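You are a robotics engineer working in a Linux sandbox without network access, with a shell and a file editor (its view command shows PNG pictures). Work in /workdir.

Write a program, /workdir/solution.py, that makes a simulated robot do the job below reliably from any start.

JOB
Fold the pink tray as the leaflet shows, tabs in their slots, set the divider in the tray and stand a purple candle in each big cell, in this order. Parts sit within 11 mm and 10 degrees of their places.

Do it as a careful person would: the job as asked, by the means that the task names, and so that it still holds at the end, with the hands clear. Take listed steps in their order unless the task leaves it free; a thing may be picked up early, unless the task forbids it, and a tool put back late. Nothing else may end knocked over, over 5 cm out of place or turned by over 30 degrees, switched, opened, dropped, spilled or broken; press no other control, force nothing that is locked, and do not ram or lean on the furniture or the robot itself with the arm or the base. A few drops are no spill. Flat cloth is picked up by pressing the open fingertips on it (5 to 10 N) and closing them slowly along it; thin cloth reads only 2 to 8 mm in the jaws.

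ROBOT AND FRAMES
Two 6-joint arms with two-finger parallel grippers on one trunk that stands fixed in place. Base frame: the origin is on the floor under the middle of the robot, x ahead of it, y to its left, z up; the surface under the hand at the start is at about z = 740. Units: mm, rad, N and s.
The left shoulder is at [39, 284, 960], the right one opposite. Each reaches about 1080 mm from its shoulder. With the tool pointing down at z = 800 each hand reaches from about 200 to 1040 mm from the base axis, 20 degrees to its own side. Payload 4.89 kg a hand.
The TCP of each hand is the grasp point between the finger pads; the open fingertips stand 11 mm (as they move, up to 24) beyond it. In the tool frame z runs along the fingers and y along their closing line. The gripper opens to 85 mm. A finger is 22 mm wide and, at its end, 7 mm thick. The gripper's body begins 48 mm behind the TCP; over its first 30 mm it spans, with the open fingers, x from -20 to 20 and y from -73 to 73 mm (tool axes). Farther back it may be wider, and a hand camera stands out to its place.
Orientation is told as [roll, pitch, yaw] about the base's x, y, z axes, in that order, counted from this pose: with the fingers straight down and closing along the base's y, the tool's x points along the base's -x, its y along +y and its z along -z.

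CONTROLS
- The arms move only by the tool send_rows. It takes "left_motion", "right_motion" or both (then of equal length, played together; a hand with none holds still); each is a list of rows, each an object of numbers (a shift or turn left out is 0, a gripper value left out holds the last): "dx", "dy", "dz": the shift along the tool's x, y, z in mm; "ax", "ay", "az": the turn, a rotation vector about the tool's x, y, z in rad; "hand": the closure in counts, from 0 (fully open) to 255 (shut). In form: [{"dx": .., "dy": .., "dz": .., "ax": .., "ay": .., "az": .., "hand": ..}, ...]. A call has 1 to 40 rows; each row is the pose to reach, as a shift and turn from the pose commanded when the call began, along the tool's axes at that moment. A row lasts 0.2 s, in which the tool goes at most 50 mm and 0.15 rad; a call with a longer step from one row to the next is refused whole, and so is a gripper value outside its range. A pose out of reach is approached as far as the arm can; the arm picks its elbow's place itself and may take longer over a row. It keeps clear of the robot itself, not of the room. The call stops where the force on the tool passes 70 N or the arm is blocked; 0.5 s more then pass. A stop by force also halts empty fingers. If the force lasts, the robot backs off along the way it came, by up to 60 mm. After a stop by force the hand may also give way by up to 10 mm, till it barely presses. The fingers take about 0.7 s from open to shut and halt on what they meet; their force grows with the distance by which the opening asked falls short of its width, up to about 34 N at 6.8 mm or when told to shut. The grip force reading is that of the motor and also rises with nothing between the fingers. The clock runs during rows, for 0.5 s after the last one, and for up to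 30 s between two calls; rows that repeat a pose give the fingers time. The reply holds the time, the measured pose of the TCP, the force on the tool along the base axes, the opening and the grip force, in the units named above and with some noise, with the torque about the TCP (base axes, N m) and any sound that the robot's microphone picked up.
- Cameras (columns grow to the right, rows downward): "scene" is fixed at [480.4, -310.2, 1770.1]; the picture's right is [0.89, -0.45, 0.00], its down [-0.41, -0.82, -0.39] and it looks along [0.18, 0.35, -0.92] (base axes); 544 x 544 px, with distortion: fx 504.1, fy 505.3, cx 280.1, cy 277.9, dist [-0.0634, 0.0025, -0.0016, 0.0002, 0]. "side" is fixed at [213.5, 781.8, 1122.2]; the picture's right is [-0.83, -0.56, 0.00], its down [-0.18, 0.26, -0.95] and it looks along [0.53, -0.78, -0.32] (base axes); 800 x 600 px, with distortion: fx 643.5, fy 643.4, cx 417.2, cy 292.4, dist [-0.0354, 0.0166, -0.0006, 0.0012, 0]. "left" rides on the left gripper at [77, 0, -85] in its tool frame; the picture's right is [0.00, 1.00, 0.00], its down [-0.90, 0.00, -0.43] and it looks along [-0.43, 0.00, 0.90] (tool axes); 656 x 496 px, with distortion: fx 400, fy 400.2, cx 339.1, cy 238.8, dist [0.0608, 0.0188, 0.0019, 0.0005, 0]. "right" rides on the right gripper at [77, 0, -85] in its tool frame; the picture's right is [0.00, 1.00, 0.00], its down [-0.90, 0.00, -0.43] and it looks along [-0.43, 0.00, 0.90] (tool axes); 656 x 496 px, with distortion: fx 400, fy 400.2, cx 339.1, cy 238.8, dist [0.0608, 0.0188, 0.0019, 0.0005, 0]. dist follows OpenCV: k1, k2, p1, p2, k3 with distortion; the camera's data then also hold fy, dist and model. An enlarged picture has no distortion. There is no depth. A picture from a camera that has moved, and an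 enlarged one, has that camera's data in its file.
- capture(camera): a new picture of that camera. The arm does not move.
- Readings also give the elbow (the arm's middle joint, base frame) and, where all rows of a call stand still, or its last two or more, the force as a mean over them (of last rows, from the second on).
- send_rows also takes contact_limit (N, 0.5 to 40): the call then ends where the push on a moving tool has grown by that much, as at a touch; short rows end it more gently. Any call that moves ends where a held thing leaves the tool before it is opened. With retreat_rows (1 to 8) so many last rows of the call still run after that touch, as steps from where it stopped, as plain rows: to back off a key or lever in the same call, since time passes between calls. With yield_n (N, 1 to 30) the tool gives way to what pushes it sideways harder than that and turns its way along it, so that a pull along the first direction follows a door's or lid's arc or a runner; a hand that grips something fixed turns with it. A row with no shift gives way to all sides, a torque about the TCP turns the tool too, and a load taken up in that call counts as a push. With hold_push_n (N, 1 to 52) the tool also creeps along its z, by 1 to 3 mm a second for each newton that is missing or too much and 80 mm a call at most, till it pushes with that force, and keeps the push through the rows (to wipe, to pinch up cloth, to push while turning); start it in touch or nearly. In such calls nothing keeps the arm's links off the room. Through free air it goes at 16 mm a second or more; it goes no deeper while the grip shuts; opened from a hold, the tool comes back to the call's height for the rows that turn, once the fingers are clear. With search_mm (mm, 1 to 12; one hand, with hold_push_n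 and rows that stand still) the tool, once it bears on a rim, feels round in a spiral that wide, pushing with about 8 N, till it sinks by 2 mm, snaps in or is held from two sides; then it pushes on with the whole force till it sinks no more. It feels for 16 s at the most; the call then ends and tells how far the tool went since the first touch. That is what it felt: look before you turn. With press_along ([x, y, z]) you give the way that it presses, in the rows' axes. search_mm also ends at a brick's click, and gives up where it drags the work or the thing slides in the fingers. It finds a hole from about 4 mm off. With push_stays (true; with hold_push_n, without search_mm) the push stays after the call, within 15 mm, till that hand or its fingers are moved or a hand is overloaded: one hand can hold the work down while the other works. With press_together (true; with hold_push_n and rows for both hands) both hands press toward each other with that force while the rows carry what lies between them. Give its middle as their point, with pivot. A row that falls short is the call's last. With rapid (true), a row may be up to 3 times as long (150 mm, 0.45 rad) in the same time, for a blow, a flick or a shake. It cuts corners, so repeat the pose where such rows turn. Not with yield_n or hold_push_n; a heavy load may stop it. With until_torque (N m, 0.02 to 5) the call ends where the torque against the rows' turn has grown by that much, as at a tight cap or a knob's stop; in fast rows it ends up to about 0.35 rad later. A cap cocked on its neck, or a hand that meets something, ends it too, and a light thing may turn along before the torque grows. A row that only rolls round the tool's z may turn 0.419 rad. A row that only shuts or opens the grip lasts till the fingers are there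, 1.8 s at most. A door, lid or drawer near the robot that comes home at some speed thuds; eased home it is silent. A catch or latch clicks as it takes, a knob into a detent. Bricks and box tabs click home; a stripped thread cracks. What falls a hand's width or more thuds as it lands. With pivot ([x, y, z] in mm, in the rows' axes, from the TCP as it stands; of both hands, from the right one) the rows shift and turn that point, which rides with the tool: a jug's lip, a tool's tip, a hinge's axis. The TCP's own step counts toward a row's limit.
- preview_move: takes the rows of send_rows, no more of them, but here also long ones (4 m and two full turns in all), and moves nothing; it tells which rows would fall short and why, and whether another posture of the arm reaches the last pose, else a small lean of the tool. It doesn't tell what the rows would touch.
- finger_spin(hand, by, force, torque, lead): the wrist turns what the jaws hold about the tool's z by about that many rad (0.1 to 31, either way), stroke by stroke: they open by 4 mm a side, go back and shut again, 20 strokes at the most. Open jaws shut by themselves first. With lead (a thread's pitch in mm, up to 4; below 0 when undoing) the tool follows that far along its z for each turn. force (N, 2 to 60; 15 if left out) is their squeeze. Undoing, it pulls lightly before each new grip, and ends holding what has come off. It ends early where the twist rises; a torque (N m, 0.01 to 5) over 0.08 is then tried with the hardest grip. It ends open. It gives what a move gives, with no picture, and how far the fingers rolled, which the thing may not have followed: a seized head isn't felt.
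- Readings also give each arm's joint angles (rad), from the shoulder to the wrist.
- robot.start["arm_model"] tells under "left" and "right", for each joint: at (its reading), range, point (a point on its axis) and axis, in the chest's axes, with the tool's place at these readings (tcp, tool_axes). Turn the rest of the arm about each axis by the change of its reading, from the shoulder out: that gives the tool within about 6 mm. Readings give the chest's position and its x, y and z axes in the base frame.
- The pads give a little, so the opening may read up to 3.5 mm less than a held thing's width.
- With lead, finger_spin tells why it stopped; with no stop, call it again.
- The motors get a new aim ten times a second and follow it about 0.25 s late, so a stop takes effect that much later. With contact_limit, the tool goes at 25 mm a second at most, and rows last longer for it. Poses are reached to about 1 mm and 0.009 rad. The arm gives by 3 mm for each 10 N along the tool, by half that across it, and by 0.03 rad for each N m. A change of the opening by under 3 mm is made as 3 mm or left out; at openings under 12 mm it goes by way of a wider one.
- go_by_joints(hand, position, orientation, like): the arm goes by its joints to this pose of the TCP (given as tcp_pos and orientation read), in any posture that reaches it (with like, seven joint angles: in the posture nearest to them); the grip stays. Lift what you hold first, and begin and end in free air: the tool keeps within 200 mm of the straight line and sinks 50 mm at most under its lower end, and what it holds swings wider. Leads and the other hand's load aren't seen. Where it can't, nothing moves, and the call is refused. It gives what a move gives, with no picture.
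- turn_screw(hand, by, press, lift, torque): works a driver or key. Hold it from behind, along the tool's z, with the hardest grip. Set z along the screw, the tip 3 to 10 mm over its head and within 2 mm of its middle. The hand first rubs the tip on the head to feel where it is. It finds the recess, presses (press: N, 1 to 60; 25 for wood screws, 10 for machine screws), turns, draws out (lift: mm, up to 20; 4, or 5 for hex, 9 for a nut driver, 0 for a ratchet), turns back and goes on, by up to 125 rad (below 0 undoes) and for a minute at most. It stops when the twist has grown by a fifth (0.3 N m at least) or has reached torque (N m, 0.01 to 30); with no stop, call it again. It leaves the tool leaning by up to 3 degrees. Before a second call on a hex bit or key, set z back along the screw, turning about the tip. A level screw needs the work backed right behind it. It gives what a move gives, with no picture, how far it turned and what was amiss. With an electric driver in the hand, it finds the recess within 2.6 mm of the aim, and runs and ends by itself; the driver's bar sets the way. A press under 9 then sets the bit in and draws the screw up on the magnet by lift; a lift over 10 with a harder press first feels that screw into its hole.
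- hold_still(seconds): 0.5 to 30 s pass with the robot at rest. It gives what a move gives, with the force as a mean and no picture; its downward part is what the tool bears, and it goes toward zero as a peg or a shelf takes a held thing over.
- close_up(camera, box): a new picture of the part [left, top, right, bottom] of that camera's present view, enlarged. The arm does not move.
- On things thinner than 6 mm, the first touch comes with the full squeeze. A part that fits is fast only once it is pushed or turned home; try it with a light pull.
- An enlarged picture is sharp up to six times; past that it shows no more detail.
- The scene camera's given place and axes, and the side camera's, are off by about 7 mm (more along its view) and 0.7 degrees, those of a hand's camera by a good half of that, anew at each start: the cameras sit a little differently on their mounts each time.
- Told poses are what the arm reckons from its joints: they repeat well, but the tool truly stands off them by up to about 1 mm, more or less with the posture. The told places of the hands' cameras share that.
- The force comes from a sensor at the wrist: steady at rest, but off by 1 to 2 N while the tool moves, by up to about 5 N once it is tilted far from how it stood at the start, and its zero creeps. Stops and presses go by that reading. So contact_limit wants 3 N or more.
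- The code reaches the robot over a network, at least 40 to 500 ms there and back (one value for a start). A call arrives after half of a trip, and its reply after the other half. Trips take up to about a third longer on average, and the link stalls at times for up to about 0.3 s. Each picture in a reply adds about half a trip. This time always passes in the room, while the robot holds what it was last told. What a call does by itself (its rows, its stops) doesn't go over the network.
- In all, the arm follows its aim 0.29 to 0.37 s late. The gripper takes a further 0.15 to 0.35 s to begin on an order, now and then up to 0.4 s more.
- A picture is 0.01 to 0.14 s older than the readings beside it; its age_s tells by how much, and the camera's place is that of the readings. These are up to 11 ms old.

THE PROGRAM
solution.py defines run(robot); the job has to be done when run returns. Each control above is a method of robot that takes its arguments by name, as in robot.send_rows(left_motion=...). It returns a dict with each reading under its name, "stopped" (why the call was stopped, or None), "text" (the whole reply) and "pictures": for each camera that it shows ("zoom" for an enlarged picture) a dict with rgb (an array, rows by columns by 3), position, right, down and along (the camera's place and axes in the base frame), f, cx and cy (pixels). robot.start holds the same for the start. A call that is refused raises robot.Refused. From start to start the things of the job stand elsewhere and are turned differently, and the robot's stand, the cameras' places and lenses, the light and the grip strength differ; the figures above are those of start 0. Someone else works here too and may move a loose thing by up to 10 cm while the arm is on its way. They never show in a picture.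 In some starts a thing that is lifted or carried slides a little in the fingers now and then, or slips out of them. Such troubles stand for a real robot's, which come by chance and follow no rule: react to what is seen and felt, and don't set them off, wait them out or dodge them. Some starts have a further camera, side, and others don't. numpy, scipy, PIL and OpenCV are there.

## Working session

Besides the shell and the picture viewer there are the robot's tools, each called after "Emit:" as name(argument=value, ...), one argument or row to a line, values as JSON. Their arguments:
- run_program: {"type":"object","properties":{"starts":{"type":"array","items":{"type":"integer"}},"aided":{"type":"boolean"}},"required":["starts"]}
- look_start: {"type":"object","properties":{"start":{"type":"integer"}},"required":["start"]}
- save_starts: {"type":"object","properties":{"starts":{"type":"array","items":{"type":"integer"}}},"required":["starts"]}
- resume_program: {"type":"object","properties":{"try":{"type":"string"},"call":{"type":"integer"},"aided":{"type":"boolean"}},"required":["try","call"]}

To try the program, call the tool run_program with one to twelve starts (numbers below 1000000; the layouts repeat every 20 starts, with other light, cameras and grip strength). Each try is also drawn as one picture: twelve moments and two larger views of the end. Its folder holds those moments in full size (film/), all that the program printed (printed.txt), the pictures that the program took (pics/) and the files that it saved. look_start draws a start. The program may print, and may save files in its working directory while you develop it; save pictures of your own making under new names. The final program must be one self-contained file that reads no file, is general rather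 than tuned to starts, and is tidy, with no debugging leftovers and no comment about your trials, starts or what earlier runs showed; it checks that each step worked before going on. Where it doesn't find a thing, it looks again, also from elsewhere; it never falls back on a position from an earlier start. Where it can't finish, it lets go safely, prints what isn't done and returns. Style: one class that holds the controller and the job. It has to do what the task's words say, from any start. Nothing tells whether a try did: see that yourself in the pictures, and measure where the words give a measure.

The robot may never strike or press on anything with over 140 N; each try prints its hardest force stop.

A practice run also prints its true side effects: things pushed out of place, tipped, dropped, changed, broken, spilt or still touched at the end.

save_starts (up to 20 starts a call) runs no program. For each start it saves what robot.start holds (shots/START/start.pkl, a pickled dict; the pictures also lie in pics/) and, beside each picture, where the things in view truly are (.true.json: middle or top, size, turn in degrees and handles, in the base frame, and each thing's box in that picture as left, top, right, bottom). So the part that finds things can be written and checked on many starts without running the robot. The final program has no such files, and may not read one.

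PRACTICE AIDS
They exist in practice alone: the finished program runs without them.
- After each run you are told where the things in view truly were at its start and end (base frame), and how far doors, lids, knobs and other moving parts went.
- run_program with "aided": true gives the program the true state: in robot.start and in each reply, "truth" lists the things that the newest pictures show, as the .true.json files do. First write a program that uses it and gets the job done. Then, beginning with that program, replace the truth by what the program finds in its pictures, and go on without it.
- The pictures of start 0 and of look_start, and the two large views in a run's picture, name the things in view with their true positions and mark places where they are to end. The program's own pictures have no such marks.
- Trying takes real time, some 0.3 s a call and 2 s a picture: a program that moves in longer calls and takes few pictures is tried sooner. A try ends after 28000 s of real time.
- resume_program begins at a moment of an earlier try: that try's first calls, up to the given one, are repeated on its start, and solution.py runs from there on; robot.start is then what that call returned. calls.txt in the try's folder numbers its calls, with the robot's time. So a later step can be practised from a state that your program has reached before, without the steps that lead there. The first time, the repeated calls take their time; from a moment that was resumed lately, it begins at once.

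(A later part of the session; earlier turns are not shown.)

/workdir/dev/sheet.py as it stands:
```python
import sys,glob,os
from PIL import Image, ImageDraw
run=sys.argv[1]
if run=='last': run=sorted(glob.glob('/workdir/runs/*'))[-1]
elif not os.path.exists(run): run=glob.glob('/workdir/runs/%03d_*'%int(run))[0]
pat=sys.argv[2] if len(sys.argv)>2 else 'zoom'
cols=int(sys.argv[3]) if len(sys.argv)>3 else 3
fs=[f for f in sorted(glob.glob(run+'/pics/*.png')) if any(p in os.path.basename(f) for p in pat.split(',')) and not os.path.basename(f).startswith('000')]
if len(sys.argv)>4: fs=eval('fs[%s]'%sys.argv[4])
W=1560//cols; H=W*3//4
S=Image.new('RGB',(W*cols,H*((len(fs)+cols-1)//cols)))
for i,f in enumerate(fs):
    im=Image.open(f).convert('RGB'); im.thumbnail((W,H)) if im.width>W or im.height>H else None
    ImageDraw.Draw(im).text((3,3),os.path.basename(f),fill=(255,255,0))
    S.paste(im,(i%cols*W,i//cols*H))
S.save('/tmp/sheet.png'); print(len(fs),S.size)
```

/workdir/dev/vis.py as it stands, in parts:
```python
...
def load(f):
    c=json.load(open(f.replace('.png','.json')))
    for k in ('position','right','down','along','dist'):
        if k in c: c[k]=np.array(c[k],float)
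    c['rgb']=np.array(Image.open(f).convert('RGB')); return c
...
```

Emit:
run_program(
  starts=[17],
  aided=true,
)

```text
start 17: the program ran to its end; ended at 192 s after 81 calls; force stops 0; side effects: market tray is still touched; picture: runs/012_start17/film.png
truly, at the start (base frame, mm): pink tray middle [698.0, 60.0, 741.0], turned -23.0 degrees; card divider middle [614.0, -168.0, 762.0], turned 96.0 degrees; blossom candle middle [653.0, -342.0, 759.0], turned -6.0 degrees; blossom candle middle [756.0, -136.0, 773.0], turned 170.0 degrees; blossom candle middle [801.0, -261.0, 773.0], turned 42.0 degrees; pink tray left wall top middle [574.0, 114.0, 741.0], turned to -0.0 degrees (shut 90.0, open 0.0); pink tray left back ear middle [630.0, 174.0, 741.0], turned to 0.0 degrees (shut 90.0, open 0.0); pink tray left inner wall middle [551.0, 124.0, 741.0], turned to -0.0 degrees (shut 90.0, open 0.0); pink tray left outer wall middle [598.0, 103.0, 741.0], turned to 0.0 degrees (shut 90.0, open 0.0); pink tray left front ear middle [568.0, 31.0, 741.0], turned to -0.0 degrees (shut 90.0, open 0.0); pink tray back wall middle [730.0, 133.0, 741.0], turned to -0.0 degrees (shut 90.0, open 0.0); pink tray front wall middle [666.0, -13.0, 741.0], turned to -0.0 degrees (shut 90.0, open 0.0); candle board middle [715.0, -213.0, 746.0], turned -94.0 degrees; pink tray right back ear middle [828.0, 89.0, 741.0], turned to -0.0 degrees (shut 90.0, open 0.0); pink tray right outer wall middle [798.0, 16.0, 741.0], turned to 0.0 degrees (shut 90.0, open 0.0); pink tray right front ear middle [766.0, -54.0, 741.0], turned to -0.0 degrees (shut 90.0, open 0.0)
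truly, at the end (base frame, mm): pink tray middle [614.0, 87.0, 741.0], turned -1.0 degrees; card divider middle [614.0, -168.0, 762.0], turned 96.0 degrees; blossom candle middle [653.0, -342.0, 759.0], turned -6.0 degrees; blossom candle middle [756.0, -136.0, 773.0], turned 170.0 degrees; blossom candle middle [801.0, -261.0, 773.0], turned 42.0 degrees; pink tray front wall middle [612.0, 7.0, 741.0], turned to 0.3 degrees (shut 90.0, open 0.0); pink tray back wall middle [614.0, 148.0, 764.0], turned to 78.6 degrees (shut 90.0, open 0.0); pink tray right back ear middle [698.0, 122.0, 767.0], turned to 87.9 degrees (shut 90.0, open 0.0); pink tray left back ear middle [529.0, 125.0, 767.0], turned to 86.9 degrees (shut 90.0, open 0.0); pink tray left outer wall middle [504.0, 89.0, 741.0], turned to 0.0 degrees (shut 90.0, open 0.0); pink tray right outer wall middle [723.0, 85.0, 741.0], turned to 0.0 degrees (shut 90.0, open 0.0); pink tray left front ear middle [505.0, 11.0, 741.0], turned to 0.0 degrees (shut 90.0, open 0.0); pink tray right front ear middle [720.0, 8.0, 741.0], turned to 0.1 degrees (shut 90.0, open 0.0); pink tray right wall top middle [749.0, 85.0, 741.0], turned to 0.0 degrees (shut 90.0, open 0.0); pink tray left wall top middle [478.0, 89.0, 741.0], turned to -0.1 degrees (shut 90.0, open 0.0); pink tray right inner wall middle [774.0, 85.0, 741.0], turned to -0.0 degrees (shut 90.0, open 0.0)
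truly, parts that move: pink tray left wall top turns from 90 (shut) to 0 (open) degrees: -0 at the start, -0.1 to -0 on the way, -0.1 at the end; pink tray left back ear turns from 90 (shut) to 0 (open) degrees: 0 at the start, -3.1 to 160.4 on the way, 86.9 at the end; pink tray left inner wall turns from 90 (shut) to 0 (open) degrees: -0 at the start, -0 to 0.1 on the way, 0 at the end; pink tray left outer wall turns from 90 (shut) to 0 (open) degrees: 0 at the start, 0 to 0 on the way, 0 at the end; pink tray left front ear turns from 90 (shut) to 0 (open) degrees: -0 at the start, -0 to -0 on the way, 0 at the end; pink tray back wall turns from 90 (shut) to 0 (open) degrees: -0 at the start, -0 to 138.8 on the way, 78.6 at the end; pink tray front wall turns from 90 (shut) to 0 (open) degrees: -0 at the start, -0 to 6.1 on the way, 0.3 at the end; pink tray right back ear turns from 90 (shut) to 0 (open) degrees: -0 at the start, -3.1 to 161.6 on the way, 87.9 at the end
frame [698.   59.8 740. ] -23.2 False
    tray [698.0, 60.0, 741.0] -23.0 tilt 0
frame [699.   18.8 740. ] -1.0 False
    tray [699.0, 19.0, 741.0] -1.0 tilt 0
frame [612.8  87.  740. ] -0.8 False
    tray [613.0, 87.0, 741.0] -1.0 tilt 0
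hold [ 1.7 -8.   6.5] F [-3.8 -0.6 20.6] w50    tray [613.0, 87.0, 741.0] -1.0 tilt 0
over [ 0.3 43.1 23.4] F [-1.1  4.1  5.2] w0    bw=138 lbe=-2 rbe=-2 tray [613.0, 87.0, 741.0] -1.0 tilt 0
free [  0.6 101.6  99.5] F [-0.2 -0.  -0.3] w0    bw=83 lbe=-1 rbe=-1 tray [613.0, 87.0, 741.0] -1.0 tilt 0
 t=73.1 r p=[613.3  70.4 775.1] err=[ 0.7  0.2 -0.4] F=[-1.5 -0.1 -0.2] w=48.4 stopped in row 3 (right hand): the held thing left the tool; the comma 
hold [0.3 8.1 6.1] F [-1.7 -0.  21.6] w51    bw=83 lbe=-1 rbe=-1 tray [613.0, 87.0, 741.0] -1.0 tilt 0
over [  0.2 -42.   23.7] F [ 0.6 -2.7  3.9] w0    bw=83 lbe=-1 rbe=-1 tray [613.0, 87.0, 741.0] -1.0 tilt 0
free [  -1.4 -101.   100. ] F [-0.1  0.1 -0.6] w0    bw=83 lbe=-1 rbe=-1 tray [613.0, 87.0, 741.0] -1.0 tilt 0
    bw=83 lbe=-1 rbe=-1 tray [613.0, 87.0, 741.0] -1.0 tilt 0
pinch [-66.8 -56.4  15.7] F [-0.2 -0.3 -0.5] w17    bw=82 lbe=-1 rbe=-1 tray [613.0, 87.0, 741.0] -1.0 tilt 0
free [-107.1  -55.7  100.8] F [ 0.2 -0.3 -0.6] w40    bw=82 lbe=-1 rbe=-1 tray [613.0, 87.0, 741.0] -1.0 tilt 0
pinch [ 65.2 -56.6  14.9] F [ 0.6  0.  -0.2] w17    bw=82 lbe=-1 rbe=-1 tray [614.0, 87.0, 741.0] -1.0 tilt 0
free [105.7 -55.9 100.7] F [-0.1 -0.5 -0.2] w40    bw=82 lbe=-1 rbe=-1 tray [614.0, 87.0, 741.0] -1.0 tilt 0
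    bw=82 lbe=-1 rbe=-1 tray [614.0, 87.0, 741.0] -1.0 tilt 0
 t=145.8 l p=[612.4 103.8 775.8] err=[-0.6  0.   0.3] F=[ 0.  -1.4  1.8] w=49.6 stopped in row 3 (left hand): the held thing left the tool; the comman 
hold [ 0.6 -7.8  6.2] F [-3.3 -0.4 20.9] w51    bw=82 lbe=-1 rbe=-1 tray [613.0, 87.0, 741.0] -1.0 tilt 0
    bw=82 lbe=-1 rbe=-1 tray [613.0, 87.0, 741.0] -1.0 tilt 0
pinch [-66.3  56.8  15.1] F [-0.5 -0.2  0.1] w17    bw=80 lbe=160 rbe=-1 tray [613.0, 87.0, 741.0] -1.0 tilt 0
free [-107.1   55.5  101. ] F [ 0.1 -0.7 -0.8] w41    bw=79 lbe=87 rbe=-1 tray [614.0, 87.0, 741.0] -1.0 tilt 0
pinch [65.2 56.8 15.4] F [-0.3 -0.5  0.9] w17    bw=80 lbe=87 rbe=162 tray [614.0, 87.0, 741.0] -1.0 tilt 0
free [105.8  55.6  99.9] F [-0.5  0.1 -0.5] w40    bw=79 lbe=87 rbe=88 tray [614.0, 87.0, 741.0] -1.0 tilt 0
    bw=79 lbe=87 rbe=88 tray [614.0, 87.0, 741.0] -1.0 tilt 0
```

```bash
cd /workdir; head -c 900 $(ls -d runs/*|tail -1)/printed.txt|cut -c1-200; python3 dev/sheet.py last zoom 3; tail -1 $(ls -d runs/*|tail -1)/calls.txt
```

```text
frame [698.   59.8 740. ] -23.2 False
    tray [698.0, 60.0, 741.0] -23.0 tilt 0
frame [699.   18.8 740. ] -1.0 False
    tray [699.0, 19.0, 741.0] -1.0 tilt 0
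frame [612.8  87.  740. ] -0.8 False
    tray [613.0, 87.0, 741.0] -1.0 tilt 0
hold [ 1.7 -8.   6.5] F [-3.8 -0.6 20.6] w50    tray [613.0, 87.0, 741.0] -1.0 tilt 0
over [ 0.3 43.1 23.4] F [-1.1  4.1  5.2] w0    bw=138 lbe=-2 rbe=-2 tray [613.0, 87.0, 741.0] -1.0 tilt 0
free [  0.6 101.6  99.5] F [-0.2 -0.  -0.3] w0    bw=83 lbe=-1 rbe=-1 tray [613.0, 87.0, 741.0] -1.0 tilt 0
 t=73.1 r p=[613.3  70.4 775.1] err=[ 0.7  0.2 -0.4] F=[-1.5 -0.1 -0.2] w=48.4 stopped in row 3 (right hand): the held thing left the tool; the comma 
hold [0.3 8.1 6.1] F [-1.7 -0.  21.6] w51    bw=83 lbe=-1 rbe=-1 tray [613.0, 87.0, 741.0] -1.0 tilt 0
over [  0.2 -42.   23.7] F [ 0.6 -2.7  3.9] w0    bw=83 lbe=-1 rbe=-1 tray [613.0, 87.0, 741.0] -1.0 tilt 0
2 (1560, 390)
81 191.4 s close_up
```

View /tmp/sheet.png

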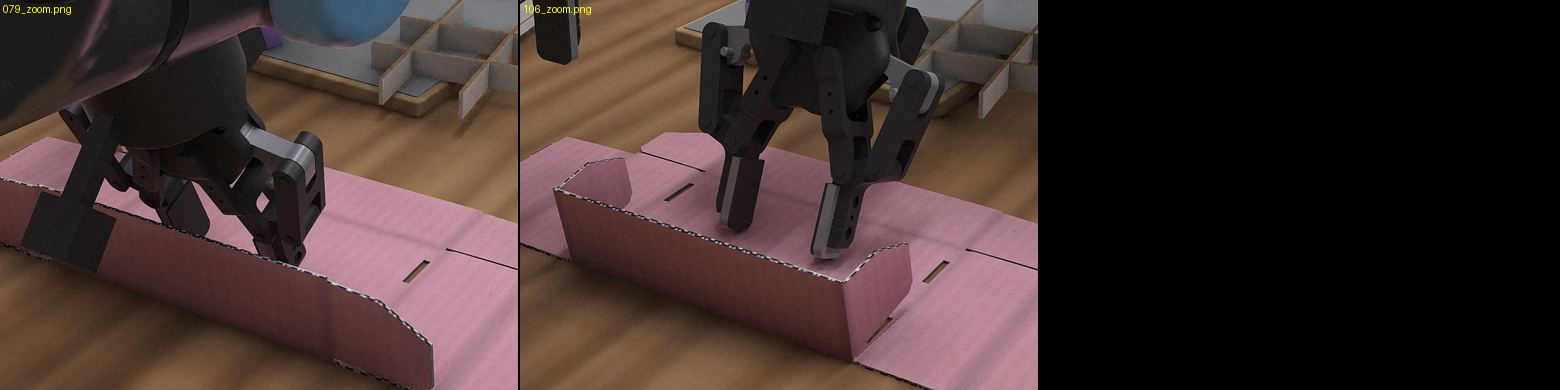

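```bash
cd /workdir; ls; ls dev runs; cat dev/lib.py; cat dev/fold1.py; cat dev/e6.py; cat dev/mk.sh dev/sheet.py dev/vis.py
```

```text
dev
pics
runs
shots
solution.py
start0
dev:
e1.py
e2.py
e3.py
e4.py
e5.py
e6.py
fold1.py
lib.py
mk.sh
sheet.py
traypose.npy
vis.py

runs:
002_start0
003_start17
004_start17
005_start17
006_start17
007_start17
008_start17
009_start17
010_start17
011_start17
012_start17
import numpy as np, os, sys, pickle, json
import cv2
from scipy.spatial.transform import Rotation as Rot
np.set_printoptions(precision=1,suppress=True,linewidth=160)
R0=np.diag([-1.,1,-1])
D=np.pi/180
def ori2R(o): return Rot.from_euler('xyz',o).as_matrix()@R0
def Rz(a): return Rot.from_euler('z',a).as_matrix()
def rv(v): return Rot.from_rotvec(v).as_matrix()
def A(*a): return np.array(a,float)
class B:
    def __init__(s,robot):
        s.r=robot; s.last=robot.start; s.truth={}
        s.cmd={h:s.pose(h) for h in('left','right')}
        s.hand={'left':0,'right':0}
        s.note(robot.start); s.k=0
    def note(s,r):
        for t in r.get('truth',[]): s.truth[t['name']]=t
        s.tl=r.get('truth',[])
    def pose(s,h): return np.array(s.last[h+'_tcp_pos'],float), ori2R(s.last[h+'_orientation'])
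    def F(s,h): return np.array(s.last[h+'_contact_force'])
    def rows(s,h,path):
        p0,Ra=s.cmd[h]; out=[]
        for w in path:
            p,R=w[0],w[1]
            d=Ra.T@(np.array(p)-p0); r=Rot.from_matrix(Ra.T@R).as_rotvec()
            row=dict(zip(['dx','dy','dz','ax','ay','az'],map(float,np.r_[d,r])))
            if len(w)>2 and w[2] is not None: row['hand']=float(w[2])
            out.append(row)
        return out
    def play(s,paths,tag='',**kw):
        n=max(len(p) for p in paths.values())
        paths={h:list(p)+[p[-1]]*(n-len(p)) for h,p in paths.items()}
        for i in range(0,n,40):
            s.last=s.r.send_rows(**{h+'_motion':s.rows(h,p[i:i+40]) for h,p in paths.items()},**kw)
            s.note(s.last)
            st=s.last['stopped']
            for h,p in paths.items():
                w=p[i:i+40][-1]
                s.cmd[h]=s.pose(h) if (st or 'hold_push_n' in kw) else (np.array(w[0],float),w[1])
            if st: s.cmd={h:s.pose(h) for h in s.cmd}
            extra=[l[:150] for l in s.last['text'].split('\n') if not l.startswith(('left_','right_','chest','time_s','left joints','right joints','stopped','stops so far'))]
            if tag or extra or (st and 'contact_limit' not in kw):
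                print(tag,'t=%.1f'%s.last['time_s'],*['%s p=%s err=%s F=%s w=%.1f'%(h[0],s.pose(h)[0],s.pose(h)[0]-paths[h][i:i+40][-1][0],s.F(h),s.last[h+'_grip_width']) for h in paths],(st or '')[:70],extra or '')
            if st: break
        return s.last
    def line(s,a,b,step=40,astep=.13,hand=None):
        p0,Ra=a[:2]; p,R=b[:2]; p=np.array(p,float)
        r=Rot.from_matrix(Ra.T@R).as_rotvec()
        n=int(max(np.linalg.norm(p-p0)/step,np.linalg.norm(r)/astep))+1
        return [(p0+(p-p0)*i/n,Ra@rv(r*i/n),hand) for i in range(1,n+1)]
    def move(s,h,p,R=None,hand=None,step=40,astep=.13,tag='',wait=0,**kw):
        if R is None: R=s.cmd[h][1]
        path=s.line(s.cmd[h],(p,R),step,astep,hand)
        return s.play({h:path+[path[-1]]*wait},tag,**kw)
    def angles(s,cam='scene'):
        r=s.r.capture(camera=cam); s.note(r); s.show()
    def show(s):
        out=[]
        for t in s.tl:
            if 'now' in t: out.append('%s=%.0f'%(''.join(w[0] for w in t['name'].split()[2:]),t['now']))
            elif t['name']=='pink tray': out.append('tray %s %s tilt %s'%(t['centre'],t['yaw'],t['tilt']))
        print('   ',' '.join(o for o in sorted(out) if not o.endswith(('=0','=-0'))))
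    def zoom(s,p,size=150,cam='side'):
        c=s.r.start['pictures'].get(cam) if s.r.start.get('pictures') else None
        if c is None: c=s.r.capture(camera=cam)['pictures'][cam]
        d=np.array(p)-c['position']; z=d@c['along']
        u=c['cx']+c['f']*(d@c['right'])/z; v=c['cy']+c['f']*(d@c['down'])/z; w=size*c['f']/z
        H,W=c['rgb'].shape[:2]
        r=s.r.close_up(camera=cam,box=[int(max(0,u-w)),int(max(0,v-w*.75)),int(min(W,u+w)),int(min(H,v+w*.75))]); s.note(r); s.show()
        return r

def toolR(zdir,xdir):
    z=np.array(zdir,float); z/=np.linalg.norm(z); x=np.array(xdir,float); x=x-z*(x@z); x/=np.linalg.norm(x)
    return np.stack([x,np.cross(z,x),z],1)
POSES=np.load('/workdir/dev/traypose.npy')
def tray_frame(b):
    t=b.truth['pink tray']; i=np.argmin(np.linalg.norm(POSES[:,:2]-t['centre'][:2],axis=1))
    if np.linalg.norm(POSES[i,:2]-t['centre'][:2])<1: return A(*POSES[i,:2],740),POSES[i,2]
    return A(*t['centre'][:2],740),t['yaw']*D
LOC={'back wall':(0,56),'front wall':(0,-56),'left outer wall':(-86,0),'right outer wall':(86,0)}
def tiplen(w): return float(np.interp(w,[0,10,21.2,42.3,64.4,75,85.2],[24,24.3,24.2,22.2,18.1,15,11.1]))
def counts(w): return float(np.interp(w,[0,21.2,42.3,64.4,85.2],[255,192,128,64,0]))
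class F(B):
    def frame(s,cam='scene'):
        r=s.r.capture(camera=cam); s.note(r)
        t=[x for x in s.tl if x['name']=='pink tray'][0]; c=A(*t['centre'][:2]); y=t['yaw']*D
        P=[c];Q=[A(0,0)]
        for x in s.tl:
            k=x['name'][10:]
            if k in LOC: P.append(A(*x['pivot'][:2])); Q.append(A(*LOC[k]))
        P=np.array(P);Q=np.array(Q)
        if len(P)>3:
            p=P-P.mean(0);q=Q-Q.mean(0); y=np.arctan2((q[:,0]*p[:,1]-q[:,1]*p[:,0]).sum(),(p*q).sum()); c=P.mean(0)-Rz(y)[:2,:2]@Q.mean(0)
        s.flip=np.cos(y)<0
        if s.flip: y=(y+2*np.pi)%(2*np.pi)-np.pi
        s.c=A(*c,740); s.yaw=y; s.T=Rz(y); print('frame',s.c,'%.1f'%(y/D),s.flip); s.show()
    def W(s,*p): return s.c+s.T@A(*p)
    def wp(s,tip,R,w):
        R=s.T@R
        return (s.W(*tip)-R[:,2]*tiplen(w),R,counts(w))
    def thru(s,h,wps,step=40,wait=0,tag='',**kw):
        path=[];a=s.cmd[h]
        for w in wps:
            path+=s.line(a,w,step,.13,w[2]); a=w
        s.play({h:path+[path[-1]]*wait},**kw)
        if tag:
            R=s.pose(h)[1]; w=s.last[h+'_grip_width']
            print(tag,s.T.T@(s.pose(h)[0]+R[:,2]*tiplen(w)-s.c),'F',s.T.T@s.F(h),'w%.0f'%w,end=''); s.show()
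    def hold(s,side,u=0,w=50):
        h='left' if side>0 else 'right'; t=25*D
        R=toolR([0,-side*np.sin(t),-np.cos(t)],[0,side,0])
        z=2+11*np.sin(t)
        s.thru(h,[s.wp((u,side*8,110),R,w),s.wp((u,side*8,z+6),R,w)])
        s.thru(h,[s.wp((u,side*8,z-10),R,w)],step=3,wait=2,tag='hold')
    def clear(s,side):
        h='left' if side>0 else 'right'
        p,R=s.cmd[h]; s.move(h,p+A(0,0,20),step=10); s.move(h,p+A(0,0,20),step=10); s.move(h,p+A(0,0,110)); s.move(h,p+A(0,side*150,110))
def wall(b,s,top=143,dwell=0):
    h='left' if s>0 else 'right'
    R=toolR([0,0,-1],[0,s,0]); L=46.6
    at=lambda v,z:b.wp((0,s*(v+11),z),R,0)
    arc=lambda a,i:at(56+L*np.cos(a*D)-i,L*np.sin(a*D)-1)
    b.thru(h,[at(125,100),at(109,10)]); b.thru(h,[at(107,-1)],step=3,wait=1)
    i=1.8
    for a in (3.5,7):
        b.thru(h,[arc(0,i)],step=2,wait=2)
        b.thru(h,[arc(a,i)],step=1,wait=1)
        b.thru(h,[arc(a,-4),at(107,-1)],step=3,wait=1)
    b.thru(h,[arc(0,i)],step=2,wait=2)
    b.thru(h,[arc(a,i) for a in (2,4,6,9,12,16,20,25,30,36,42,48,54,60)])
    arc2=lambda a:at(56+32*np.cos(a*D)+np.sin(a*D),1+32*np.sin(a*D)-np.cos(a*D))
    b.thru(h,[at(70,36)]+[arc2(a) for a in np.linspace(90,top,10)],step=6,wait=3,tag='over')
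    if dwell: b.r.hold_still(seconds=dwell)
    b.thru(h,[arc2(a) for a in np.linspace(top,90,6)]+[at(80,36),at(90,100)],tag='free')
def ear(b,s,e,end=17):
    h='left' if s>0 else 'right'
    R=toolR([0,0,-1],[-1,0,0]); w=40
    def at(pu,pv,z=15,w=w): return b.wp((e*pu,s*(pv+w/2),z),R,w)
    def sweep(a):
        d=A(np.cos(a*D),-np.sin(a*D)); n=A(np.sin(a*D),np.cos(a*D))
        r=np.interp(a,[0,90,90.01,180],[24,35,27,30]); p=A(83.3,58)+r*d+n
        return at(p[0]+11,p[1]+(8 if a<=90 else 0))
    b.thru(h,[at(115,82,100),at(115,82)],wait=1)
    b.thru(h,[sweep(a) for a in range(0,91,15)],step=6)
    b.thru(h,[sweep(a) for a in (105,120,135)],step=6)
    b.thru(h,[at(66,37)],step=6)
    b.thru(h,[at(66,57-ww/2,15,ww) for ww in (32,24,end)],wait=3,tag='pinch')
    b.thru(h,[at(66,57-ww/2,15,ww) for ww in (24,32,40)],wait=2)
    b.thru(h,[sweep(a) for a in (135,120,105,90,70)]+[(sweep(70)[0]+A(0,0,85),)+sweep(70)[1:]],tag='free')

def place(b):
    V=toolR([0,0,-1],[0,1,0]); b.frame()
    b.thru('left',[b.wp((-160,70,50),V,0),b.wp((-160,70,0),V,0)],step=10,wait=2)
    b.thru('left',[b.wp((-152,-36,0),V,0)],step=10,wait=2)
    b.thru('left',[b.wp((-152,-31,50),V,0)])
    b.frame('side')
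    d=A(600,90,740)-b.c; e=b.T.T@d/0.62; o=-0.19*e
    b.thru('left',[b.wp(o+A(0,0,50),V,0),b.wp(o+A(0,0,8),V,0)]);b.thru('left',[b.wp(o+A(0,0,-1),V,0)],step=3,wait=1)
    b.thru('left',[b.wp(o+e+A(0,0,-1),V,0)],step=15,wait=1); b.thru('left',[b.wp(o+e+A(0,0,100),V,0),b.wp((0,200,120),V,0)])
    b.frame('side')
def run(robot):
    b=F(robot)
    place(b)
    b.hold(-1); wall(b,1,dwell=15)
    b.clear(-1); b.hold(1); wall(b,-1); b.angles('scene')
    ear(b,-1,-1); ear(b,-1,1); b.zoom(b.W(0,0,40),130)
    b.clear(1); b.hold(-1); b.angles('side')
    ear(b,1,-1); ear(b,1,1); b.zoom(b.W(0,0,40),130)
#!/bin/bash
cat /workdir/dev/lib.py "$@" > /workdir/solution.py
import sys,glob,os
from PIL import Image, ImageDraw
run=sys.argv[1]
if run=='last': run=sorted(glob.glob('/workdir/runs/*'))[-1]
elif not os.path.exists(run): run=glob.glob('/workdir/runs/%03d_*'%int(run))[0]
pat=sys.argv[2] if len(sys.argv)>2 else 'zoom'
cols=int(sys.argv[3]) if len(sys.argv)>3 else 3
fs=[f for f in sorted(glob.glob(run+'/pics/*.png')) if any(p in os.path.basename(f) for p in pat.split(',')) and not os.path.basename(f).startswith('000')]
if len(sys.argv)>4: fs=eval('fs[%s]'%sys.argv[4])
W=1560//cols; H=W*3//4
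S=Image.new('RGB',(W*cols,H*((len(fs)+cols-1)//cols)))
for i,f in enumerate(fs):
    im=Image.open(f).convert('RGB'); im.thumbnail((W,H)) if im.width>W or im.height>H else None
    ImageDraw.Draw(im).text((3,3),os.path.basename(f),fill=(255,255,0))
    S.paste(im,(i%cols*W,i//cols*H))
S.save('/tmp/sheet.png'); print(len(fs),S.size)
import numpy as np, cv2, json, glob
from PIL import Image
def load(f):
    c=json.load(open(f.replace('.png','.json')))
    for k in ('position','right','down','along','dist'):
        if k in c: c[k]=np.array(c[k],float)
    c['rgb']=np.array(Image.open(f).convert('RGB')); return c
def project(c,P):
    d=np.asarray(P,float)-c['position']; z=d@c['along']; x=d@c['right']/z; y=d@c['down']/z
    if 'dist' in c:
        k1,k2,p1,p2,k3=c['dist']; r2=x*x+y*y; g=1+k1*r2+k2*r2**2+k3*r2**3
        x,y=x*g+2*p1*x*y+p2*(r2+2*x*x),y*g+p1*(r2+2*y*y)+2*p2*x*y
    return np.stack([c['cx']+c['f']*x,c['cy']+c.get('fy',c['f'])*y],-1)
def ortho(c,cen,yaw,z,hw,hh,res):
    u,v=np.meshgrid(np.arange(-hw,hw+1e-6,res),np.arange(hh,-hh-1e-6,-res))
    P=np.stack([cen[0]+u*np.cos(yaw)-v*np.sin(yaw),cen[1]+u*np.sin(yaw)+v*np.cos(yaw),u*0+z],-1)
    q=project(c,P).astype(np.float32)
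    return cv2.remap(c['rgb'],q[...,0],q[...,1],cv2.INTER_CUBIC)
```

View /workdir/start0/pics/000_scene.png

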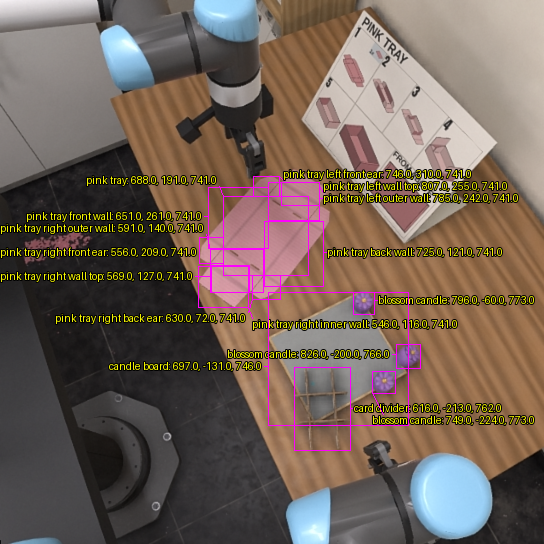

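View /workdir/start0/pics/000_left.png

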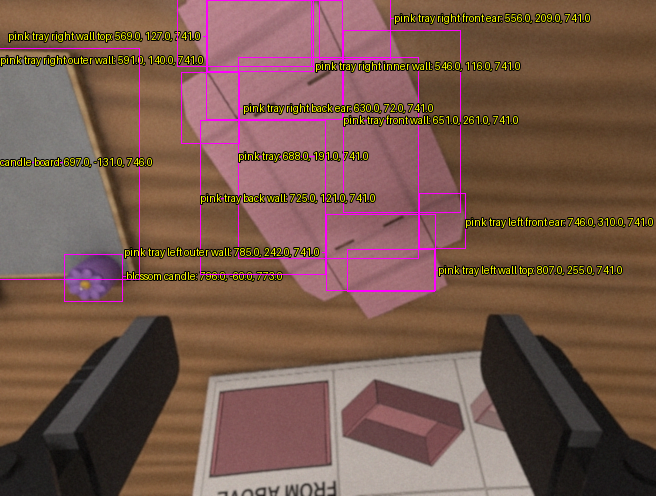

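```bash
cd /workdir; cat runs/012_start17/printed.txt | cut -c1-200; cat runs/012_start17/calls.txt | cut -c1-120 | head -100; ls runs/012_start17 runs/012_start17/pics; ls runs/011_start17; cat runs/011_start17/printed.txt | cut -c1-200
```

```text
frame [698.   59.8 740. ] -23.2 False
    tray [698.0, 60.0, 741.0] -23.0 tilt 0
frame [699.   18.8 740. ] -1.0 False
    tray [699.0, 19.0, 741.0] -1.0 tilt 0
frame [612.8  87.  740. ] -0.8 False
    tray [613.0, 87.0, 741.0] -1.0 tilt 0
hold [ 1.7 -8.   6.5] F [-3.8 -0.6 20.6] w50    tray [613.0, 87.0, 741.0] -1.0 tilt 0
over [ 0.3 43.1 23.4] F [-1.1  4.1  5.2] w0    bw=138 lbe=-2 rbe=-2 tray [613.0, 87.0, 741.0] -1.0 tilt 0
free [  0.6 101.6  99.5] F [-0.2 -0.  -0.3] w0    bw=83 lbe=-1 rbe=-1 tray [613.0, 87.0, 741.0] -1.0 tilt 0
 t=73.1 r p=[613.3  70.4 775.1] err=[ 0.7  0.2 -0.4] F=[-1.5 -0.1 -0.2] w=48.4 stopped in row 3 (right hand): the held thing left the tool; the comma 
hold [0.3 8.1 6.1] F [-1.7 -0.  21.6] w51    bw=83 lbe=-1 rbe=-1 tray [613.0, 87.0, 741.0] -1.0 tilt 0
over [  0.2 -42.   23.7] F [ 0.6 -2.7  3.9] w0    bw=83 lbe=-1 rbe=-1 tray [613.0, 87.0, 741.0] -1.0 tilt 0
free [  -1.4 -101.   100. ] F [-0.1  0.1 -0.6] w0    bw=83 lbe=-1 rbe=-1 tray [613.0, 87.0, 741.0] -1.0 tilt 0
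    bw=83 lbe=-1 rbe=-1 tray [613.0, 87.0, 741.0] -1.0 tilt 0
pinch [-66.8 -56.4  15.7] F [-0.2 -0.3 -0.5] w17    bw=82 lbe=-1 rbe=-1 tray [613.0, 87.0, 741.0] -1.0 tilt 0
free [-107.1  -55.7  100.8] F [ 0.2 -0.3 -0.6] w40    bw=82 lbe=-1 rbe=-1 tray [613.0, 87.0, 741.0] -1.0 tilt 0
pinch [ 65.2 -56.6  14.9] F [ 0.6  0.  -0.2] w17    bw=82 lbe=-1 rbe=-1 tray [614.0, 87.0, 741.0] -1.0 tilt 0
free [105.7 -55.9 100.7] F [-0.1 -0.5 -0.2] w40    bw=82 lbe=-1 rbe=-1 tray [614.0, 87.0, 741.0] -1.0 tilt 0
    bw=82 lbe=-1 rbe=-1 tray [614.0, 87.0, 741.0] -1.0 tilt 0
 t=145.8 l p=[612.4 103.8 775.8] err=[-0.6  0.   0.3] F=[ 0.  -1.4  1.8] w=49.6 stopped in row 3 (left hand): the held thing left the tool; the comman 
hold [ 0.6 -7.8  6.2] F [-3.3 -0.4 20.9] w51    bw=82 lbe=-1 rbe=-1 tray [613.0, 87.0, 741.0] -1.0 tilt 0
    bw=82 lbe=-1 rbe=-1 tray [613.0, 87.0, 741.0] -1.0 tilt 0
pinch [-66.3  56.8  15.1] F [-0.5 -0.2  0.1] w17    bw=80 lbe=160 rbe=-1 tray [613.0, 87.0, 741.0] -1.0 tilt 0
free [-107.1   55.5  101. ] F [ 0.1 -0.7 -0.8] w41    bw=79 lbe=87 rbe=-1 tray [614.0, 87.0, 741.0] -1.0 tilt 0
pinch [65.2 56.8 15.4] F [-0.3 -0.5  0.9] w17    bw=80 lbe=87 rbe=162 tray [614.0, 87.0, 741.0] -1.0 tilt 0
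free [105.8  55.6  99.9] F [-0.5  0.1 -0.5] w40    bw=79 lbe=87 rbe=88 tray [614.0, 87.0, 741.0] -1.0 tilt 0
    bw=79 lbe=87 rbe=88 tray [614.0, 87.0, 741.0] -1.0 tilt 0
1 0.1 s capture
2 6.7 s send_rows
3 10.0 s send_rows
4 11.2 s send_rows
5 11.2 s capture
6 13.6 s send_rows
7 15.4 s send_rows
8 19.1 s send_rows
9 21.5 s send_rows
10 21.5 s capture
11 25.5 s send_rows
12 28.7 s send_rows
13 30.6 s send_rows
14 32.4 s send_rows
15 34.3 s send_rows
16 35.9 s send_rows
17 37.4 s send_rows
18 39.4 s send_rows
19 41.5 s send_rows
20 43.2 s send_rows
21 45.2 s send_rows
22 48.7 s send_rows
23 52.9 s send_rows
24 68.4 s hold_still
25 71.9 s send_rows
26 73.1 s send_rows
27 74.0 s send_rows
28 75.4 s send_rows
29 76.9 s send_rows
30 80.0 s send_rows
31 82.3 s send_rows
32 84.5 s send_rows
33 86.2 s send_rows
34 88.1 s send_rows
35 89.7 s send_rows
36 91.2 s send_rows
37 93.2 s send_rows
38 95.3 s send_rows
39 97.0 s send_rows
40 99.0 s send_rows
41 102.5 s send_rows
42 106.7 s send_rows
43 109.2 s send_rows
44 109.3 s capture
45 113.5 s send_rows
46 117.2 s send_rows
47 119.1 s send_rows
48 120.3 s send_rows
49 123.0 s send_rows
50 125.0 s send_rows
51 127.3 s send_rows
52 130.0 s send_rows
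53 133.8 s send_rows
54 135.7 s send_rows
55 136.8 s send_rows
56 139.6 s send_rows
57 142.2 s send_rows
58 144.5 s send_rows
59 144.6 s close_up
60 145.8 s send_rows
61 146.8 s send_rows
62 148.1 s send_rows
63 149.8 s send_rows
64 153.8 s send_rows
65 156.1 s send_rows
66 156.2 s capture
67 160.4 s send_rows
68 164.1 s send_rows
69 166.1 s send_rows
70 167.2 s send_rows
71 169.9 s send_rows
72 171.9 s send_rows
73 174.2 s send_rows
74 176.9 s send_rows
75 180.7 s send_rows
76 182.6 s send_rows
77 183.8 s send_rows
78 186.5 s send_rows
79 189.0 s send_rows
80 191.4 s send_rows
81 191.4 s close_up
runs/012_start17:
calls.txt
film
film.png
pics
printed.txt
solution.py

runs/012_start17/pics:
000_left.json
000_left.png
000_right.json
000_right.png
000_scene.json
000_scene.png
000_side.json
000_side.png
001_scene.json
001_scene.png
006_side.json
006_side.png
013_side.json
013_side.png
060_scene.json
060_scene.png
079_zoom.json
079_zoom.png
087_side.json
087_side.png
106_zoom.json
106_zoom.png
calls.txt
film
film.png
pics
printed.txt
solution.py
frame [698.   59.8 740. ] -23.2 False
    tray [698.0, 60.0, 741.0] -23.0 tilt 0
press [0.2 0.6 2. ] F [-2.3  0.1  8.5] w0    tray [698.0, 60.0, 741.0] -23.0 tilt 0
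slid t=9.8 l p=[698.5 159.  765.8] err=[ 0.5 -0.8  3.8] F=[-1.2 -3.4  9.2] w=0.0  
>>> want [698.  159.8 740. ] -23.2
frame [703.  116.8 740. ] -24.4 False
    tray [703.0, 117.0, 741.0] -24.0 tilt 0
press [0.1 0.8 6.1] F [-3.  -1.4 10.3] w0    tray [703.0, 117.0, 741.0] -24.0 tilt 0
slid t=18.4 l p=[660.3 127.  768.1] err=[3.1 1.  4.3] F=[ 3.7  0.3 11.6] w=0.0  
>>> want [653.  116.8 740. ] -24.4
frame [673.4 114.  740. ] -24.0 False
    tray [673.0, 114.0, 741.0] -24.0 tilt 0
press [-159.7    0.4    1.4] F [-1.6 -0.9  8.1] w86    tray [673.0, 114.0, 741.0] -24.0 tilt 0
slid t=28.7 l p=[528.1 178.8 752.5] err=[ 0.9 -0.2  2.4] F=[-0.6 -0.8  5.7] w=85.5  
>>> want [651.6  78.4 740. ] -39.0
frame [653.6  80.6 740. ] -37.8 False
    tray [654.0, 81.0, 741.0] -38.0 tilt 0
press [-160.3    0.     1.8] F [-2.2 -0.9  6.4] w0    tray [654.0, 81.0, 741.0] -38.0 tilt 0
slid t=39.3 l p=[527.4 237.8 765.8] err=[ 0.1 -1.   2.8] F=[-1.3 -4.5  9.1] w=0.0  
>>> want [653.6 140.6 740. ] -37.8
frame [651.2 119.8 740. ] -40.2 False
    tray [651.0, 120.0, 741.0] -40.0 tilt 0
down [-160.5   70.4    0.2] F [-0.4 -1.2  2. ] w0    tray [651.0, 120.0, 741.0] -40.0 tilt 0
push [-160.3  -19.5   -0.2] F [0.1 2.3 3.4] w0    tray [638.0, 91.0, 741.0] -21.0 tilt 0
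frame [637.8  90.4 740. ] -21.4 False
    tray [638.0, 90.0, 741.0] -21.0 tilt 0
```

```bash
cd /workdir; python -c "
import json
t=json.load(open('shots/17/pics/000_scene.true.json'))
for x in (t if isinstance(t,list) else t['things']): print(x)
"; ls shots/17 shots/17/pics
```

```text
{'name': 'pink tray', 'centre': [698.0, 60.0, 741.0], 'size': [171.0, 112.0, 2.0], 'yaw': -23.0, 'tilt': 0, 'foot_top_z': [740.0, 742.0], 'box': [164, 175, 268, 276]}
{'name': 'card divider', 'centre': [614.0, -168.0, 762.0], 'size': [156.0, 106.0, 18.0], 'yaw': 96.0, 'tilt': 0, 'foot_top_z': [753.0, 771.0], 'box': [268, 273, 359, 337]}
{'name': 'blossom candle', 'centre': [653.0, -342.0, 759.0], 'size': [40.0, 40.0, 40.0], 'yaw': -6.0, 'tilt': 88, 'foot_top_z': [731.0, 788.0], 'box': [396, 304, 422, 330]}
{'name': 'blossom candle', 'centre': [756.0, -136.0, 773.0], 'size': [40.0, 40.0, 40.0], 'yaw': 170.0, 'tilt': 0, 'foot_top_z': [753.0, 793.0], 'box': [313, 215, 335, 239]}
{'name': 'blossom candle', 'centre': [801.0, -261.0, 773.0], 'size': [40.0, 40.0, 40.0], 'yaw': 42.0, 'tilt': 0, 'foot_top_z': [753.0, 793.0], 'box': [383, 215, 407, 240]}
{'name': 'pink tray left wall top', 'centre': [574.0, 114.0, 741.0], 'moves': 'turns', 'axis': [0.4, 0.92, 0.0], 'pivot': [576.0, 113.0, 741.0], 'now': -0.0, 'shut_open': [90.0, 0.0], 'box': [145, 255, 186, 294]}
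{'name': 'pink tray left back ear', 'centre': [630.0, 174.0, 741.0], 'handles': [[611.0, 178.0, 741.0]], 'moves': 'turns', 'axis': [0.4, 0.92, 0.0], 'pivot': [653.0, 166.0, 741.0], 'now': 0.0, 'shut_open': [90.0, 0.0], 'box': [135, 220, 164, 252]}
{'name': 'pink tray left inner wall', 'centre': [551.0, 124.0, 741.0], 'handles': [[537.0, 130.0, 741.0]], 'moves': 'turns', 'axis': [0.4, 0.92, 0.0], 'pivot': [572.0, 115.0, 741.0], 'now': -0.0, 'shut_open': [90.0, 0.0], 'box': [129, 256, 184, 311]}
{'name': 'pink tray left outer wall', 'centre': [598.0, 103.0, 741.0], 'moves': 'turns', 'axis': [0.4, 0.92, 0.0], 'pivot': [619.0, 94.0, 741.0], 'now': 0.0, 'shut_open': [90.0, 0.0], 'box': [146, 237, 205, 294]}
{'name': 'pink tray left front ear', 'centre': [568.0, 31.0, 741.0], 'handles': [[552.0, 43.0, 741.0]], 'moves': 'turns', 'axis': [0.4, 0.92, 0.0], 'pivot': [590.0, 20.0, 741.0], 'now': -0.0, 'shut_open': [90.0, 0.0], 'box': [188, 276, 223, 305]}
{'name': 'pink tray back wall', 'centre': [730.0, 133.0, 741.0], 'moves': 'turns', 'axis': [0.92, -0.4, 0.0], 'pivot': [720.0, 111.0, 741.0], 'now': -0.0, 'shut_open': [90.0, 0.0], 'box': [148, 160, 226, 235]}
{'name': 'pink tray front wall', 'centre': [666.0, -13.0, 741.0], 'moves': 'turns', 'axis': [-0.92, 0.4, 0.0], 'pivot': [676.0, 8.0, 741.0], 'now': -0.0, 'shut_open': [90.0, 0.0], 'box': [205, 214, 284, 293]}
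{'name': 'candle board', 'centre': [715.0, -213.0, 746.0], 'size': [200.0, 220.0, 13.0], 'yaw': -94.0, 'tilt': 0, 'foot_top_z': [740.0, 753.0], 'box': [281, 192, 424, 340]}
{'name': 'pink tray right back ear', 'centre': [828.0, 89.0, 741.0], 'handles': [[844.0, 77.0, 741.0]], 'moves': 'turns', 'axis': [-0.4, -0.92, 0.0], 'pivot': [806.0, 100.0, 741.0], 'now': -0.0, 'shut_open': [90.0, 0.0], 'box': [210, 148, 242, 175]}
{'name': 'pink tray right outer wall', 'centre': [798.0, 16.0, 741.0], 'moves': 'turns', 'axis': [-0.4, -0.92, 0.0], 'pivot': [777.0, 26.0, 741.0], 'now': 0.0, 'shut_open': [90.0, 0.0], 'box': [227, 158, 285, 213]}
{'name': 'pink tray right front ear', 'centre': [766.0, -54.0, 741.0], 'handles': [[786.0, -59.0, 741.0]], 'moves': 'turns', 'axis': [-0.4, -0.92, 0.0], 'pivot': [743.0, -47.0, 741.0], 'now': -0.0, 'shut_open': [90.0, 0.0], 'box': [268, 197, 297, 229]}
shots/17:
pics
start.pkl

shots/17/pics:
000_left.json
000_left.png
000_left.true.json
000_right.json
000_right.png
000_right.true.json
000_scene.json
000_scene.png
000_scene.true.json
000_side.json
000_side.png
000_side.true.json
```

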